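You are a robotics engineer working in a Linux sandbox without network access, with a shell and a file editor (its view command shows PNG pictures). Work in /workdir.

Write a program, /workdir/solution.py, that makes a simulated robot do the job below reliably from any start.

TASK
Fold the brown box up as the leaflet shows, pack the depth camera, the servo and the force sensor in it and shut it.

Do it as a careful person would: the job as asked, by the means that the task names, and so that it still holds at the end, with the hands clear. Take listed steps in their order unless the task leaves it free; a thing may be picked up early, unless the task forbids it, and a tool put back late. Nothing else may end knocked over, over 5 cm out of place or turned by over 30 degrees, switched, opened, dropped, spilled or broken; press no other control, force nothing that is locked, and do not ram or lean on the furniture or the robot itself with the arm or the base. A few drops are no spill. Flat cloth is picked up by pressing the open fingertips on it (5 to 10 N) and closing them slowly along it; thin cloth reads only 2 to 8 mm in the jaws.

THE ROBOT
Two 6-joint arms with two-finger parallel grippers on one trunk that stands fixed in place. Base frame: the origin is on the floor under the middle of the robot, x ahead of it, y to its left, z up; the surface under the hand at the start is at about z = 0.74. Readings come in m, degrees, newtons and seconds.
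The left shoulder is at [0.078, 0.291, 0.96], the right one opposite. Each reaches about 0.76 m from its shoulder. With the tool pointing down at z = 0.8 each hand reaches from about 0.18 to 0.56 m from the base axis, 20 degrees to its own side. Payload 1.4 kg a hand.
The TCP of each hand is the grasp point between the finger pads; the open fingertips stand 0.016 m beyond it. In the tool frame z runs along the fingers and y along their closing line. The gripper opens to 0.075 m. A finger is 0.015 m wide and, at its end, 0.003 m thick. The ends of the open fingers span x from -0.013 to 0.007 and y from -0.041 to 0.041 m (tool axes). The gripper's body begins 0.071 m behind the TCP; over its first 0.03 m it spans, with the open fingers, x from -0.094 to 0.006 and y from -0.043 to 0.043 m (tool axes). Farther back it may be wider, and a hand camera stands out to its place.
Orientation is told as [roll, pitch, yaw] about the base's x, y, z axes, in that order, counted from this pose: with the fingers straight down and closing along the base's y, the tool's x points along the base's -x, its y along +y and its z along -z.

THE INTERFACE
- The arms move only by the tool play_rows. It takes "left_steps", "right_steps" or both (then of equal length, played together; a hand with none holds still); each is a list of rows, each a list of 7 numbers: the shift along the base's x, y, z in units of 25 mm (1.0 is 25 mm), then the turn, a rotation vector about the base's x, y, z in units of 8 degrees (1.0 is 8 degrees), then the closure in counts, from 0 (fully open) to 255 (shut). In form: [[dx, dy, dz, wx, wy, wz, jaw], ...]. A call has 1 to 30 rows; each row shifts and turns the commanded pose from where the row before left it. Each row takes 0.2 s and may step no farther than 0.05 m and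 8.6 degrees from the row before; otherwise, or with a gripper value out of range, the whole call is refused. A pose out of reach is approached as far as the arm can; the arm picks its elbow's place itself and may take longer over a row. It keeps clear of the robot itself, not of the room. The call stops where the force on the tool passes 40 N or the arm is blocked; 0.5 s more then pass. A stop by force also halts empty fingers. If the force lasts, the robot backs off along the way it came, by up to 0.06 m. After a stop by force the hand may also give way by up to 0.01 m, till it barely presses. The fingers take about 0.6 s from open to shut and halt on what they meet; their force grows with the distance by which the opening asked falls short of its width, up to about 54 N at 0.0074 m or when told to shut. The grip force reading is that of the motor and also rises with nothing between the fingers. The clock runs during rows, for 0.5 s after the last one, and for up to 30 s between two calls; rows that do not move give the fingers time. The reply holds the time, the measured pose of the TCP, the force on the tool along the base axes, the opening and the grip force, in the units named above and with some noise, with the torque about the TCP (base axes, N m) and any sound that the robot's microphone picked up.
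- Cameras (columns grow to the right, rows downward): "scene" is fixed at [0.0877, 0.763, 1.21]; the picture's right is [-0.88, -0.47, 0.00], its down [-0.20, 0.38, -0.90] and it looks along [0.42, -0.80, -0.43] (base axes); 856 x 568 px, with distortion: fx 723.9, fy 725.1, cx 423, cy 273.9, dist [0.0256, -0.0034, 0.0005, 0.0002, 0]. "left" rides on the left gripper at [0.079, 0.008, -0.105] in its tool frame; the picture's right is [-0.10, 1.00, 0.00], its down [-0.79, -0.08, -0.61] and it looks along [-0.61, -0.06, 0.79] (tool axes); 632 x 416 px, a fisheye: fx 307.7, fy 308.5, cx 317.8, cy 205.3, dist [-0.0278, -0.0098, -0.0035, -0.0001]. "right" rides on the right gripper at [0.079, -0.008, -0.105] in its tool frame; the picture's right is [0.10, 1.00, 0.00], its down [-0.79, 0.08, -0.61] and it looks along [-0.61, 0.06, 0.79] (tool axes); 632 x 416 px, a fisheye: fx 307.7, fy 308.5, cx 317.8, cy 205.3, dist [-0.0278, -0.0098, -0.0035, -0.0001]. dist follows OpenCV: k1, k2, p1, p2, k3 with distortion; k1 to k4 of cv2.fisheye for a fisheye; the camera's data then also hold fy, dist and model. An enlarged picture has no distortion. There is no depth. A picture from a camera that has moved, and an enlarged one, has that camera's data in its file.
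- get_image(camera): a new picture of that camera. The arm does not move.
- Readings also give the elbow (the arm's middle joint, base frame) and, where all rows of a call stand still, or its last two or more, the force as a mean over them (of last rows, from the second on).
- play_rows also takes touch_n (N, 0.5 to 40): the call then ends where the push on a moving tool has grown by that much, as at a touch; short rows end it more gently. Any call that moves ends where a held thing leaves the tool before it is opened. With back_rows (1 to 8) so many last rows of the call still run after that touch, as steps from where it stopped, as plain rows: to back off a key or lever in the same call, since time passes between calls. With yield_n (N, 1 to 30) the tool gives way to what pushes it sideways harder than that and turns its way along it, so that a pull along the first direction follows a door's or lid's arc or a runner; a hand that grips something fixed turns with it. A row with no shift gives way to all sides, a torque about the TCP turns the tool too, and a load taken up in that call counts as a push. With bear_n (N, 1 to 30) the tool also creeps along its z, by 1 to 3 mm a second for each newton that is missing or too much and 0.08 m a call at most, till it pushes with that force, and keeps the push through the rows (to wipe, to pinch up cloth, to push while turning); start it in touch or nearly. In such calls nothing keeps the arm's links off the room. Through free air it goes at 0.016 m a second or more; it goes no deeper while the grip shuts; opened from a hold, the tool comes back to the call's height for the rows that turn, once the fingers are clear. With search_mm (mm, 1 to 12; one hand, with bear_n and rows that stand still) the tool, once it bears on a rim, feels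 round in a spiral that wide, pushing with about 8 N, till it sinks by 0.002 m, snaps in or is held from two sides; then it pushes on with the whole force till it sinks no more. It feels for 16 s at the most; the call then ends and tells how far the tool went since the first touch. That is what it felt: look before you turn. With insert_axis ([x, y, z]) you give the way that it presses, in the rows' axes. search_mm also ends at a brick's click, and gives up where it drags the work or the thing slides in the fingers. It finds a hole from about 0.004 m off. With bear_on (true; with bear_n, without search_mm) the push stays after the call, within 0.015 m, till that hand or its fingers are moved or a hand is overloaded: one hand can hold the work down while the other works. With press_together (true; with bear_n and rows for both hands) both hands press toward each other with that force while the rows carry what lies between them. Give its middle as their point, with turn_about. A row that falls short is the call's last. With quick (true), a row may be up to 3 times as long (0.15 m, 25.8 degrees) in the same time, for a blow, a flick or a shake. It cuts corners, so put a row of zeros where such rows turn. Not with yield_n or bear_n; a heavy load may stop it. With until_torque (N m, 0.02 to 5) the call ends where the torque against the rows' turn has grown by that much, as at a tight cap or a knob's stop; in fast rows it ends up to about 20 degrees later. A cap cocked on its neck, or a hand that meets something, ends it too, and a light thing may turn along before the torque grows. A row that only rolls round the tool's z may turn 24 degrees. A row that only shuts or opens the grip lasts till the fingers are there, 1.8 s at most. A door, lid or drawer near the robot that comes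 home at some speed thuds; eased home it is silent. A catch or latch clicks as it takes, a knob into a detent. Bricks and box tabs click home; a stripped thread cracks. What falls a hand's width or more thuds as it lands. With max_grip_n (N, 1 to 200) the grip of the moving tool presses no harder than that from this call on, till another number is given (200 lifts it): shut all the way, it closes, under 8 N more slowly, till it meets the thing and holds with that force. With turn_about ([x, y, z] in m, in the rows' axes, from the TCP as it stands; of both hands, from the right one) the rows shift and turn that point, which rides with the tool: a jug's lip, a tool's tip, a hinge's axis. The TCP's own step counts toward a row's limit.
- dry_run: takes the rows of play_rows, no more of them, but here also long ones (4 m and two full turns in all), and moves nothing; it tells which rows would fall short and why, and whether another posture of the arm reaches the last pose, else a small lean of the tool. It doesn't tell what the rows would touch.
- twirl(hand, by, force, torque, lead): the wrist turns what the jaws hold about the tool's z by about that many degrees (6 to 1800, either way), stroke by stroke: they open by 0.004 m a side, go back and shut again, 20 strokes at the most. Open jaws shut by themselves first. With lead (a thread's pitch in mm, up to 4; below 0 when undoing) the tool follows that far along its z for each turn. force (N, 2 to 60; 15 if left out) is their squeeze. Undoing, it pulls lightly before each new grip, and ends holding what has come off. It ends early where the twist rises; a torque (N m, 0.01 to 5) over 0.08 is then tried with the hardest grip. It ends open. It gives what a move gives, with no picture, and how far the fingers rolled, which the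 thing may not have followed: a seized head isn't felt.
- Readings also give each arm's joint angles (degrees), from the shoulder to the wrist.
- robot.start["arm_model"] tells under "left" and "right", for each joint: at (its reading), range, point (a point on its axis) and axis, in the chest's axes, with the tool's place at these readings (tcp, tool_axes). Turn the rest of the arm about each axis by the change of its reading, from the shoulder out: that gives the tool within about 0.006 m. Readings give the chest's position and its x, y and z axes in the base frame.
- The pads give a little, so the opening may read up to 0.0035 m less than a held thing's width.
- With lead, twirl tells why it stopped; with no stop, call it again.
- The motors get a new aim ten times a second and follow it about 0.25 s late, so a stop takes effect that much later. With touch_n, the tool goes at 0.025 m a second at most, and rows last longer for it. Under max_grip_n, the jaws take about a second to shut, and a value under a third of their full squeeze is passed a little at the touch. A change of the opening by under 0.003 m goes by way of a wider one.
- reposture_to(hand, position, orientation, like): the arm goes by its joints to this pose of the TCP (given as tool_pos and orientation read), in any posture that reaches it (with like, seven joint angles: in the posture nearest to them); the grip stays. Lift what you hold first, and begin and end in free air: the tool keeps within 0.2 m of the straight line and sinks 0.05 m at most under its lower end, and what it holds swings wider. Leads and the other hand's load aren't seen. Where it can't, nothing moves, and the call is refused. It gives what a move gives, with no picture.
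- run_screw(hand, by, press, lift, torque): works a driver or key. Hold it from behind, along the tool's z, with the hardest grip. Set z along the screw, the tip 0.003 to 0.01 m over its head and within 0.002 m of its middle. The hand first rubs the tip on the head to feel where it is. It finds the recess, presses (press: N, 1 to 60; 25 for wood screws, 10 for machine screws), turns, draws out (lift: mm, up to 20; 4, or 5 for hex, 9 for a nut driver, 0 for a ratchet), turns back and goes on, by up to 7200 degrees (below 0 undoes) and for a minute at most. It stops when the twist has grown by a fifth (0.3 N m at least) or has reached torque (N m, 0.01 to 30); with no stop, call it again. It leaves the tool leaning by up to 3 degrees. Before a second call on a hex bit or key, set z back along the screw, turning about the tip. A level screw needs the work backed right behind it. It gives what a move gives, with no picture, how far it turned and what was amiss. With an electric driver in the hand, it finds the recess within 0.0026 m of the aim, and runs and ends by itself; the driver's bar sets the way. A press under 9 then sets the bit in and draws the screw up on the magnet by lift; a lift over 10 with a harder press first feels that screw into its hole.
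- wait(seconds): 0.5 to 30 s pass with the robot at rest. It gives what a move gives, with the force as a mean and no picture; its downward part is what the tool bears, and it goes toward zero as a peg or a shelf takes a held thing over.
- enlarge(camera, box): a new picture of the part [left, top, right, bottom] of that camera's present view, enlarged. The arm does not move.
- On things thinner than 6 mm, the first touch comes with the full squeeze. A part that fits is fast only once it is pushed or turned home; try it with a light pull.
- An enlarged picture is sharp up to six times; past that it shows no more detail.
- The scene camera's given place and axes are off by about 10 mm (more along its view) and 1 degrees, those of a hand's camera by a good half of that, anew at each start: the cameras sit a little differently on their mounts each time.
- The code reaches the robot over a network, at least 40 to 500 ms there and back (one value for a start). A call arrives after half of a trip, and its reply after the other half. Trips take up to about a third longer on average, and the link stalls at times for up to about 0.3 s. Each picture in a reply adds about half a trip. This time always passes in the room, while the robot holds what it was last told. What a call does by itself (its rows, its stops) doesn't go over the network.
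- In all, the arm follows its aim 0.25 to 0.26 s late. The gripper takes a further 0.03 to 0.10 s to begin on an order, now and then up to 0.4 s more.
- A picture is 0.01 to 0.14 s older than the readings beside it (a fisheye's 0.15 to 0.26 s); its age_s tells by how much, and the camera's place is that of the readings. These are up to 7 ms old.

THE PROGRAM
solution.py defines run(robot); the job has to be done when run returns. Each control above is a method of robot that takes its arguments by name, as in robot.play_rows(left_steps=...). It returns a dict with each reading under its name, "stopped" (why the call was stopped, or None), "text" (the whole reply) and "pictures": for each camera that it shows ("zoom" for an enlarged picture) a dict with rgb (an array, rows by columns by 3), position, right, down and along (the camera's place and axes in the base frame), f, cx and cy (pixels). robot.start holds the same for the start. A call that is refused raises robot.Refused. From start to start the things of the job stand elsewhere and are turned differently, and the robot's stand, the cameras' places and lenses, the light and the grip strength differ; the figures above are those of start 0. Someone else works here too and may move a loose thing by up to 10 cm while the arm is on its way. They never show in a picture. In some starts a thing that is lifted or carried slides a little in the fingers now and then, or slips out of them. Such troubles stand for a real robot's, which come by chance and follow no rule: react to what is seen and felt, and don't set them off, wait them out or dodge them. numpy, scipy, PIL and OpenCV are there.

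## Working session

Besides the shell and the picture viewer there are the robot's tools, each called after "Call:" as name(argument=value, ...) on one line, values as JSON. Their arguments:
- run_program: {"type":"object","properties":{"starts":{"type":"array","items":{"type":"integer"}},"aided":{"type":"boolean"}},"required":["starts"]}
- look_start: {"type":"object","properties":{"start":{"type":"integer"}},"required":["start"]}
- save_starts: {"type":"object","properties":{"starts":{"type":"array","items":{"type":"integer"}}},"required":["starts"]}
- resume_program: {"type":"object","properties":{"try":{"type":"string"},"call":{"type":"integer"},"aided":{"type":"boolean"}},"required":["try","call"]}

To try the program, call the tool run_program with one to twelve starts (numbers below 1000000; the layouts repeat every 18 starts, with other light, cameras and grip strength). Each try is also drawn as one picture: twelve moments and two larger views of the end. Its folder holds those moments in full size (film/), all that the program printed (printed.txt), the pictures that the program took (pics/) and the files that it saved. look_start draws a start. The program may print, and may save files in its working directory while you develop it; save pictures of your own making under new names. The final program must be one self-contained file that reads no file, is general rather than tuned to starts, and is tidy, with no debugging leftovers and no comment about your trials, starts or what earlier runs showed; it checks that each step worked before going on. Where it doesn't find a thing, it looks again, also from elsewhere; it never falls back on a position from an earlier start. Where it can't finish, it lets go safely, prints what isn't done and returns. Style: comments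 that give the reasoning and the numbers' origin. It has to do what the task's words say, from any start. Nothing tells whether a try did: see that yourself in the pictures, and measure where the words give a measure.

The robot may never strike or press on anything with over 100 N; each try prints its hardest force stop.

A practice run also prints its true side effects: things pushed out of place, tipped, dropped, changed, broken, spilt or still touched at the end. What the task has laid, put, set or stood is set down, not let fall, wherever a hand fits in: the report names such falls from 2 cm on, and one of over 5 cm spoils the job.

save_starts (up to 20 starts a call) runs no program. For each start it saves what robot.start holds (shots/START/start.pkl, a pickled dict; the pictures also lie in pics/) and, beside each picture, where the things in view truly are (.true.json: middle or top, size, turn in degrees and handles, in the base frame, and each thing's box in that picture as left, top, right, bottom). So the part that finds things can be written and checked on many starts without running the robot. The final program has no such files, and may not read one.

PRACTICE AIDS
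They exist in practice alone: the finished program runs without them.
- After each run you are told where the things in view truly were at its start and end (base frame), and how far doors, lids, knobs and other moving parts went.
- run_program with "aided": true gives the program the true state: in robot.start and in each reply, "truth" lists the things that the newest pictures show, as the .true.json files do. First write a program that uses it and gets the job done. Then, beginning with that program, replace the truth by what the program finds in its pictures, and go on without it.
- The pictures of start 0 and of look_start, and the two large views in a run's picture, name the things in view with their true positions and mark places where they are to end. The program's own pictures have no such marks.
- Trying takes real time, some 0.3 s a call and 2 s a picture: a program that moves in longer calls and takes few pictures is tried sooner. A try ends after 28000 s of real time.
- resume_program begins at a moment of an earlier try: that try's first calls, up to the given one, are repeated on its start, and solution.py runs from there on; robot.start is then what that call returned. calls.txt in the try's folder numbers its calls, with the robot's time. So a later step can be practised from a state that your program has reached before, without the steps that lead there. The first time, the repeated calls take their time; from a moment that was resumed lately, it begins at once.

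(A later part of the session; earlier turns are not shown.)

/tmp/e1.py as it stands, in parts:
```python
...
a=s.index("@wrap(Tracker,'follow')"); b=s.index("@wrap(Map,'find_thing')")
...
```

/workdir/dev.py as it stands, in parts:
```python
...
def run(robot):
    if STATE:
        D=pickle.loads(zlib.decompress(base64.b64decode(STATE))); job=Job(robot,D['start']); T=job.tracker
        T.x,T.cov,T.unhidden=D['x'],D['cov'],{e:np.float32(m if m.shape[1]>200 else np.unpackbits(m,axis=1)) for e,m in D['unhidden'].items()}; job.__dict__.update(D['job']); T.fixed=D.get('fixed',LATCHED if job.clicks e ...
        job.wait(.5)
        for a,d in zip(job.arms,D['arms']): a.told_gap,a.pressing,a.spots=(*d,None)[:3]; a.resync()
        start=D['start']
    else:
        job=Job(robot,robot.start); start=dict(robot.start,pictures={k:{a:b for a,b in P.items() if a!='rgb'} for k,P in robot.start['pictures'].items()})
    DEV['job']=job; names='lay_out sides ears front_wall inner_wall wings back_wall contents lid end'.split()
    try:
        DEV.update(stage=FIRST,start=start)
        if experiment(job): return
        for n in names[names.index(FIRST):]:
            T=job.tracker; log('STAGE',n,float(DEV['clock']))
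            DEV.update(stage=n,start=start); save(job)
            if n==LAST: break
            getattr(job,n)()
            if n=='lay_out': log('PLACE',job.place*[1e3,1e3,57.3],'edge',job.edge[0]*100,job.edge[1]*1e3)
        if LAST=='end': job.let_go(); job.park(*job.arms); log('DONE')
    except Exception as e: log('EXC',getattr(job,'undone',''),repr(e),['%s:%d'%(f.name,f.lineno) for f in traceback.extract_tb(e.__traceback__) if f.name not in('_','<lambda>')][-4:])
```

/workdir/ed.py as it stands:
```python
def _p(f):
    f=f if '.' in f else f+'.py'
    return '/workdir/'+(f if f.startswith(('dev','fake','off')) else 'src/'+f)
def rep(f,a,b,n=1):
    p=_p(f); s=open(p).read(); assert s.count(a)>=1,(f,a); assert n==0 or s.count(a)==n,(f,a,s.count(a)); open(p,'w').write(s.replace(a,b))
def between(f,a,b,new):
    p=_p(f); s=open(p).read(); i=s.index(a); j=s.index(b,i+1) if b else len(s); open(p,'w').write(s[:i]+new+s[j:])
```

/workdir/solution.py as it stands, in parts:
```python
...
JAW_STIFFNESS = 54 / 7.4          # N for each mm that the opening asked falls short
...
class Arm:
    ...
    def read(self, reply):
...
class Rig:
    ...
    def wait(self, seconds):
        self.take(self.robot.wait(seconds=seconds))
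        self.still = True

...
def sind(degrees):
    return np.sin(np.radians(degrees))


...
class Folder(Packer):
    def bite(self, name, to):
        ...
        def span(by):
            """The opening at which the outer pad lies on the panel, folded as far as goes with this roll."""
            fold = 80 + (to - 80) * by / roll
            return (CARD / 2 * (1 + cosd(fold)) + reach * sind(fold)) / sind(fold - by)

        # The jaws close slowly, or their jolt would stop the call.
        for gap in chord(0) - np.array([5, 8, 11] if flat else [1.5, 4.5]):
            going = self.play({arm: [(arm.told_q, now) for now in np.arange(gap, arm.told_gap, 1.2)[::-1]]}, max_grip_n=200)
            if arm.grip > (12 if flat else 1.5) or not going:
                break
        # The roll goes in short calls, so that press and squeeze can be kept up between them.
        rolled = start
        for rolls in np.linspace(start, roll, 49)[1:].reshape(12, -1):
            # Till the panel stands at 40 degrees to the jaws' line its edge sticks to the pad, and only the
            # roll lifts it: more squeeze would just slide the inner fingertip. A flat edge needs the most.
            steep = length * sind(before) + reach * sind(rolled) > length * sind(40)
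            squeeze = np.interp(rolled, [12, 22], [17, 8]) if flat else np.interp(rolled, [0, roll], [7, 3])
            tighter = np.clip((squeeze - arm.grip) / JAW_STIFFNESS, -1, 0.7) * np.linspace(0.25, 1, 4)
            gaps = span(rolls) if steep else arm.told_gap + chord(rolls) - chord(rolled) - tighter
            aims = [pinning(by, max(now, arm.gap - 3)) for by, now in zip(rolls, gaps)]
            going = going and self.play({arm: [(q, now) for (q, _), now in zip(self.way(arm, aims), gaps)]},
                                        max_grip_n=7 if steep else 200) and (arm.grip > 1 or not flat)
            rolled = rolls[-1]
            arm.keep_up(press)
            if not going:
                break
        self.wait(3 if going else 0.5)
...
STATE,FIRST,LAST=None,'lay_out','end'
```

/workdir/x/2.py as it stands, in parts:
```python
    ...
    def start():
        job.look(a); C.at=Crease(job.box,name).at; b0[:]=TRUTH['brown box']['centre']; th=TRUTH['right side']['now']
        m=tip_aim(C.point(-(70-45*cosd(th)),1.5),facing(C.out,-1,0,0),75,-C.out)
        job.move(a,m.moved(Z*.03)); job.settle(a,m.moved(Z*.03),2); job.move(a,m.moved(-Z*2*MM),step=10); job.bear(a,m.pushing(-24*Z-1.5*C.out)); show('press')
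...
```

```bash
cd /workdir && cat > mk.py <<'E'
# mk.py final | mk.py [LAST] | mk.py LAST RUN_startN CLOCK [RUN_startN CLOCK ...]  (dev build; stops before stage LAST; resumes from the saved state that fits)
import sys,zlib,base64,glob,pickle,os
s=''.join(open(f).read() for f in sorted(glob.glob('src/*.py'))); a=sys.argv[1:]
if a[:1]!=['final']:
    st={}
    for run,t in zip(a[1::2],a[2::2]):
        raw=open(f'runs/{run}/state_{t}.pkl','rb').read(); c=pickle.loads(raw)['clock']; st[c]=base64.b64encode(zlib.compress(raw)).decode()
        print(run,'resume call',[l.split()[0] for l in open(f'runs/{run}/calls.txt') if l[0].isdigit() and float(l.split()[1])<=c+.12][-1])
    s+=open('dev.py').read()+'STATE,LAST=%r,%r\n'%(st,a[0] if a else 'end')
    if os.environ.get('X'): s+=open(os.environ['X']).read()
open('solution.py','w').write(s); compile(s,'s','exec')
E
python3 - <<'E'
from ed import *
rep('dev',"""    if STATE:
        D=pickle.loads(zlib.decompress(base64.b64decode(STATE)));""","""    FIRST='lay_out'
    if STATE:
        D=pickle.loads(zlib.decompress(base64.b64decode(STATE[min(STATE,key=lambda c:abs(c-robot.start.get('clock',0)))]))); FIRST=D['stage'];""")
rep('dev',"STATE[min(STATE,key=lambda c:abs(c-robot.start.get('clock',0)))]","STATE[min(STATE,key=lambda c,t=robot.wait(seconds=.5)['clock']:abs(c+1-t))]")
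between('i_job',"            # Till the panel stands at 40","            gaps = span(rolls) if steep",'''            # Till the panel stands at 40 degrees to the jaws' line, only the roll lifts its edge, by friction.
            # So the jaws close a little faster than the chord shrinks: that squeezes as hard as the inner
            # fingertip can bear, yet slides it by a few millimetres only.
            steep = length * sind(before) + reach * sind(rolled) > length * sind(40)
            tighter = np.clip((17 - arm.grip) / JAW_STIFFNESS, 0, 0.8) * np.linspace(0.25, 1, 4)
''')
E
grep -h "BITE" runs/062_start0/log.txt | head -3; python3 mk.py ears 062_start0 180 062_start17 259 062_start22 224
```

```text
 128 BITE [side 1] 154
 180 BITE [side 1] 154
 225 BITE [side 1] 154
062_start0 resume call 118
062_start17 resume call 126
062_start22 resume call 156
```

Call:
resume_program(try="062_start0", call=118, aided=true)

```text
start 0: the program ran to its end; ended at 569 s after 248 calls; force stops 0; side effects: none; picture: runs/063_start0/film.png
truly, at the start (base frame, m): brown box middle [0.514, 0.03, 0.741], turned -169.0 degrees; depth camera middle [0.509, -0.331, 0.75], turned 34.0 degrees; brown box inside top [0.514, 0.028, 0.743], turned -169.0 degrees; servo middle [0.5, 0.39, 0.75], turned -44.0 degrees; force sensor middle [0.416, 0.334, 0.749], turned 169.0 degrees; brown box right front ear middle [0.384, 0.1, 0.741], turned to -0.0 degrees (shut 90.0, open 0.0); brown box right side middle [0.402, 0.008, 0.741], turned to 0.0 degrees (shut 90.0, open 0.0); brown box inner wall middle [0.486, 0.17, 0.741], turned to 0.0 degrees (shut 90.0, open 0.0); brown box wall top middle [0.491, 0.145, 0.741], turned to 0.0 degrees (shut 90.0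, open 0.0); brown box front wall middle [0.496, 0.12, 0.741], turned to -0.0 degrees (shut 90.0, open 0.0); brown box right back ear middle [0.42, -0.082, 0.741], turned to 0.0 degrees (shut 90.0, open 0.0); brown box right lid wing middle [0.447, -0.168, 0.741], turned to 0.0 degrees (shut 90.0, open 0.0); brown box left front ear middle [0.608, 0.144, 0.741], turned to -0.0 degrees (shut 90.0, open 0.0); brown box lid flap middle [0.564, -0.226, 0.741], turned to 0.0 degrees (shut 90.0, open 0.0); brown box back wall middle [0.532, -0.06, 0.741], turned to -0.0 degrees (shut 90.0, open 0.0); brown box left side middle [0.626, 0.052, 0.741], turned to 0.0 degrees (shut 90.0, open 0.0)
truly, at the end (base frame, m): brown box middle [0.397, 0.067, 0.742], turned -177.0 degrees; depth camera middle [0.509, -0.331, 0.75], turned 34.0 degrees; brown box inside top [0.397, 0.065, 0.743], turned -177.0 degrees; servo middle [0.5, 0.39, 0.75], turned -44.0 degrees; force sensor middle [0.416, 0.334, 0.749], turned 169.0 degrees; brown box front wall middle [0.393, 0.159, 0.742], turned to 0.3 degrees (shut 90.0, open 0.0); brown box wall top middle [0.392, 0.185, 0.742], turned to 0.3 degrees (shut 90.0, open 0.0); brown box left front ear middle [0.489, 0.166, 0.764], turned to -1.3 degrees (shut 90.0, open 0.0); brown box inner wall middle [0.391, 0.21, 0.742], turned to -0.0 degrees (shut 90.0, open 0.0); brown box left side middle [0.493, 0.071, 0.764], turned to 79.5 degrees (shut 90.0, open 0.0); brown box right front ear middle [0.298, 0.157, 0.764], turned to -0.4 degrees (shut 90.0, open 0.0); brown box right side middle [0.302, 0.063, 0.764], turned to 80.5 degrees (shut 90.0, open 0.0); brown box back wall middle [0.401, -0.025, 0.742], turned to 0.0 degrees (shut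 90.0, open 0.0); brown box left back ear middle [0.497, -0.02, 0.763], turned to -1.3 degrees (shut 90.0, open 0.0); brown box right back ear middle [0.306, -0.028, 0.764], turned to -0.5 degrees (shut 90.0, open 0.0); brown box lid middle [0.405, -0.111, 0.742], turned to -0.0 degrees (shut 90.0, open 0.0)
truly, parts that move: brown box right front ear turns from 90 (shut) to 0 (open) degrees: -0 at the start, -5.5 to 0.1 on the way, -0.4 at the end; brown box right side turns from 90 (shut) to 0 (open) degrees: 0 at the start, 0 to 137.1 on the way, 80.5 at the end; brown box inner wall turns from 90 (shut) to 0 (open) degrees: 0 at the start, 0 to 0 on the way, -0 at the end; brown box wall top turns from 90 (shut) to 0 (open) degrees: 0 at the start, 0 to 0.7 on the way, 0.3 at the end; brown box front wall turns from 90 (shut) to 0 (open) degrees: -0 at the start, -0.1 to 0.7 on the way, 0.3 at the end; brown box right back ear turns from 90 (shut) to 0 (open) degrees: 0 at the start, -5.5 to 0.1 on the way, -0.5 at the end; brown box right lid wing turns from 90 (shut) to 0 (open) degrees: 0 at the start, 0 to 0.3 on the way, 0.3 at the end; brown box left front ear turns from 90 (shut) to 0 (open) degrees: -0 at the start, -3.4 to 0.2 on the way, -1.3 at the end
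```

Call:
resume_program(try="062_start17", call=126, aided=true)

```text
start 17: the program ran to its end; ended at 1052 s after 414 calls; force stops 1, the hardest at 40 N; side effects: none; picture: runs/064_start17/film.png
truly, at the start (base frame, m): brown box middle [0.486, 0.037, 0.741], turned 153.0 degrees; depth camera middle [0.566, -0.294, 0.75], turned 173.0 degrees; brown box inside top [0.485, 0.036, 0.743], turned 153.0 degrees; servo middle [0.688, 0.246, 0.75], turned 53.0 degrees; force sensor middle [0.47, 0.269, 0.749], turned -67.0 degrees; brown box right lid wing middle [0.311, -0.077, 0.741], turned to 0.0 degrees (shut 90.0, open 0.0); brown box lid middle [0.405, -0.122, 0.741], turned to -0.0 degrees (shut 90.0, open 0.0); brown box right front ear middle [0.427, 0.173, 0.741], turned to -0.0 degrees (shut 90.0, open 0.0); brown box lid flap middle [0.367, -0.195, 0.741], turned to 0.0 degrees (shut 90.0, open 0.0); brown box right back ear middle [0.343, 0.008, 0.741], turned to 0.0 degrees (shut 90.0, open 0.0); brown box right side middle [0.384, 0.089, 0.741], turned to 0.0 degrees (shut 90.0, open 0.0); brown box back wall middle [0.444, -0.045, 0.741], turned to -0.0 degrees (shut 90.0, open 0.0); brown box left lid wing middle [0.496, -0.171, 0.741], turned to 0.0 degrees (shut 90.0, open 0.0); brown box front wall middle [0.527, 0.119, 0.741], turned to -0.0 degrees (shut 90.0, open 0.0); brown box wall top middle [0.539, 0.142, 0.741], turned to -0.0 degrees (shut 90.0, open 0.0); brown box inner wall middle [0.551, 0.165, 0.741], turned to 0.0 degrees (shut 90.0, open 0.0)
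truly, at the end (base frame, m): brown box middle [0.415, 0.062, 0.741], turned -176.0 degrees; depth camera middle [0.566, -0.294, 0.75], turned 173.0 degrees; brown box inside top [0.415, 0.06, 0.743], turned -176.0 degrees; servo middle [0.688, 0.246, 0.75], turned 53.0 degrees; force sensor middle [0.481, 0.32, 0.749], turned -70.0 degrees; brown box front wall middle [0.409, 0.153, 0.742], turned to 0.2 degrees (shut 90.0, open 0.0); brown box wall top middle [0.407, 0.179, 0.742], turned to 0.5 degrees (shut 90.0, open 0.0); brown box right front ear middle [0.314, 0.149, 0.764], turned to -0.4 degrees (shut 90.0, open 0.0); brown box right side middle [0.32, 0.055, 0.764], turned to 80.3 degrees (shut 90.0, open 0.0); brown box inner wall middle [0.406, 0.205, 0.742], turned to -0.0 degrees (shut 90.0, open 0.0); brown box left front ear middle [0.503, 0.162, 0.764], turned to -0.1 degrees (shut 90.0, open 0.0); brown box left side middle [0.509, 0.068, 0.764], turned to 83.1 degrees (shut 90.0, open 0.0); brown box back wall middle [0.422, -0.03, 0.742], turned to 0.0 degrees (shut 90.0, open 0.0); brown box right back ear middle [0.326, -0.036, 0.764], turned to -0.4 degrees (shut 90.0, open 0.0); brown box left back ear middle [0.515, -0.023, 0.764], turned to 0.3 degrees (shut 90.0, open 0.0); brown box lid middle [0.427, -0.116, 0.742], turned to -0.0 degrees (shut 90.0, open 0.0)
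truly, parts that move: brown box right lid wing turns from 90 (shut) to 0 (open) degrees: 0 at the start, 0 to 0.1 on the way, 0.1 at the end; brown box lid turns from 90 (shut) to 0 (open) degrees: -0 at the start, -0.1 to 0.1 on the way, -0 at the end; brown box right front ear turns from 90 (shut) to 0 (open) degrees: -0 at the start, -5.7 to 0.1 on the way, -0.4 at the end; brown box lid flap turns from 90 (shut) to 0 (open) degrees: 0 at the start, 0 to 0.3 on the way, 0.2 at the end; brown box right back ear turns from 90 (shut) to 0 (open) degrees: 0 at the start, -5.6 to 0 on the way, -0.4 at the end; brown box right side turns from 90 (shut) to 0 (open) degrees: 0 at the start, 0 to 137.2 on the way, 80.3 at the end; brown box back wall turns from 90 (shut) to 0 (open) degrees: -0 at the start, -0.1 to 0.1 on the way, 0 at the end; brown box left lid wing turns from 90 (shut) to 0 (open) degrees: 0 at the start, 0 to 0.2 on the way, 0.2 at the end
fold a side up: no posture reaches the work; looking again
```

```bash
cd /workdir; ./bt '06[34]_start*'
```

```text
== 063_start0
182 BITE [side 1] l[-1 0 0]: 69/11(19) 69/8>25 68/12>30 65/6>34 63/8>39 62/4>42 60/7>47 59/7>50 57/6>54 54/5>56 52/4>59 51/5>62 48/7>64 74/0(-3)>35
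227 BITE [side 1] l[-1 0 0]: 68/4>37 66/1>42 64/0>47 62/0>53 60/0>58 42/0>83 31/1>102 29/5>112 26/3>120 26/0 23/0>130 20/2>135 18/6>137 18/5 75/0(-3)>81
284 BITE [side -1] l[-1 0 -45]: 66/7 64/15 64/14>2 64/16>6 63/20>11 63/18>15 63/16>19 62/14>23 58/0>6 75/0(-3)
324 BITE [side -1] l[-1 0 -45]: 66/11 64/12 60/10 60/9>10 59/15>13 59/13>17 57/10>21 57/9>25 56/14>28 51/0>9 75/0(-3)
367 BITE [side -1] l[-1 0 -45]: 65/3 62/11 60/9 60/8 60/14>15 59/12>19 56/7>22 56/14>26 55/12>30 52/6>32 51/8>35 50/8>37 47/4 46/7>41 45/6>43 75/0(-2)>21
413 BITE [side -1] l[1 0 -45]: 69/8 69/14>24 68/13>29 66/13>33 65/11>37 61/1>31 58/0>20 56/0 55/0 53/0 51/0 48/0 46/0 75/0(-2)
468 BITE [side -1] l[1 0 -45]: 70/9 69/13>24 68/13>29 65/8>33 65/5>37 63/8>42 61/6>45 59/6>49 57/5>52 55/4>54 54/4>58 51/2 48/5 75/0(-1)>32
516 BITE [side -1] l[1 0 -45]: 68/3>37 66/2>43 64/0>49 62/1>54 60/0>60 33/2>99 30/2>106 29/1>109 27/3>120 25/0>127 22/4>135 20/0>132 20/0>127 18/1 75/0(-2)>80
== 064_start17
262 BITE [side 1] l[-1 0 45]: 67/1 66/8 66/12>27 63/12>33 63/7>37 61/10>41 60/8>46 57/3>50 55/8>53 54/6>57 52/5>60 49/4>62 47/6>65 46/4>68 75/0(-2)>37
321 BITE [side 1] l[-1 0 45]: 68/1 66/4>41 63/0>46 61/0>51 59/1>58 36/1(19)>90 33/0>98 31/2>105 33/0>102 28/4>116 25/2>125 23/1>134 20/7>136 19/6>-4 19/6 75/0(-3)>82
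388 BITE [side -1] l[-1 -10 -45]: 66/10 63/7 60/9 60/9>2 60/14>6 59/13>10 59/12>15 57/13>18 56/12>22 55/11>24 54/10>28 52/9>30 47/0>12 75/0(-1)
446 BITE [side -1]
542 BITE [side -1] l[-1 0 -45]: 64/0 62/6 60/8 60/7 59/14>18 58/13>22 57/11>26 54/6>28 54/4>32 53/11>35 50/7>38 49/9>40 44/0>18 75/0(-3)
607 BITE [side -1] l[-1 0 -45]: 69/7 68/4>22 68/14 66/12>26 65/8>30 65/11>35 59/0>18 57/0 56/0 54/0 51/0 50/0 47/0 75/0(-2)
665 BITE [side -1] l[-1 0 -45]: 69/9 69/13>23 68/14>28 67/13>32 64/1>36 63/4>28 60/0>17 58/0 57/0 55/0 53/0 50/0 48/0 75/0(-3)
721 BITE [side -1] l[-1 0 -45]: 69/9 68/7>21 68/12>26 67/8>30 66/11>35 63/5>39 62/6>42 60/6>46 58/7>49 57/6>53 54/1 52/2>48 48/0>27 75/0(-1)
779 BITE [side -1] l[1 10 -45]: 69/5 68/8>31 66/6>36 65/11>28 62/10>30 60/10>34 59/8>36 57/8>39 56/5>42 54/8>46 53/6>48 45/8>42 45/7>44 75/0(-2)>27
848 BITE [side -1] l[1 10 -45]: 69/8 68/11>31 67/11>37 65/9>41 62/9>46 59/2>42 58/8>39 58/7>41 53/9>44 53/7>46 STOP 47/0(7)>33 75/0(-3)
902 BITE [side -1] l[1 10 -45]: 68/0 66/10 65/5>33 64/12>39 61/10>43 60/3>48 58/4>53 55/6>57 54/5>61 53/3>65 51/3>70 48/4>77 32/0>100 17/2>124 17/2 75/0(-2)>74
973 BITE [side -1] l[1 0 -45]: 60/1 56/2 49/0>86 49/0>89 48/0>92 48/0>96 46/0>101 44/0>105 42/0>113 40/0>120 37/0>127 34/0>134 32/1>136 30/4>139 30/3 75/0(-3)>83
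```

```bash
cd /workdir && wc -l src/*.py && ls
```

```text
   170 src/a_geom.py
   145 src/b_box.py
   289 src/c_track.py
   125 src/d_room.py
   198 src/e_arm.py
   134 src/f_plan.py
   250 src/g_work.py
   221 src/h_carry.py
   552 src/i_job.py
  2084 total
bt
cal11.pkl
cal2.pkl
cal6.pkl
cam.py
dev.py
ed.py
fake.py
flatfit.py
kin.py
lay.py
lg
log.txt
mk.py
mont.py
off.py
old
pics
prim.py
prim2.py
r2.py
r2a.py
r2c.py
r2d.py
rall.py
rb.py
runs
rv.py
s1.py
shots
sm
solution.py
src
start0
t10.py
t11.py
t2.py
t4.py
t7.py
t8.py
t9.py
uses
v
x
```

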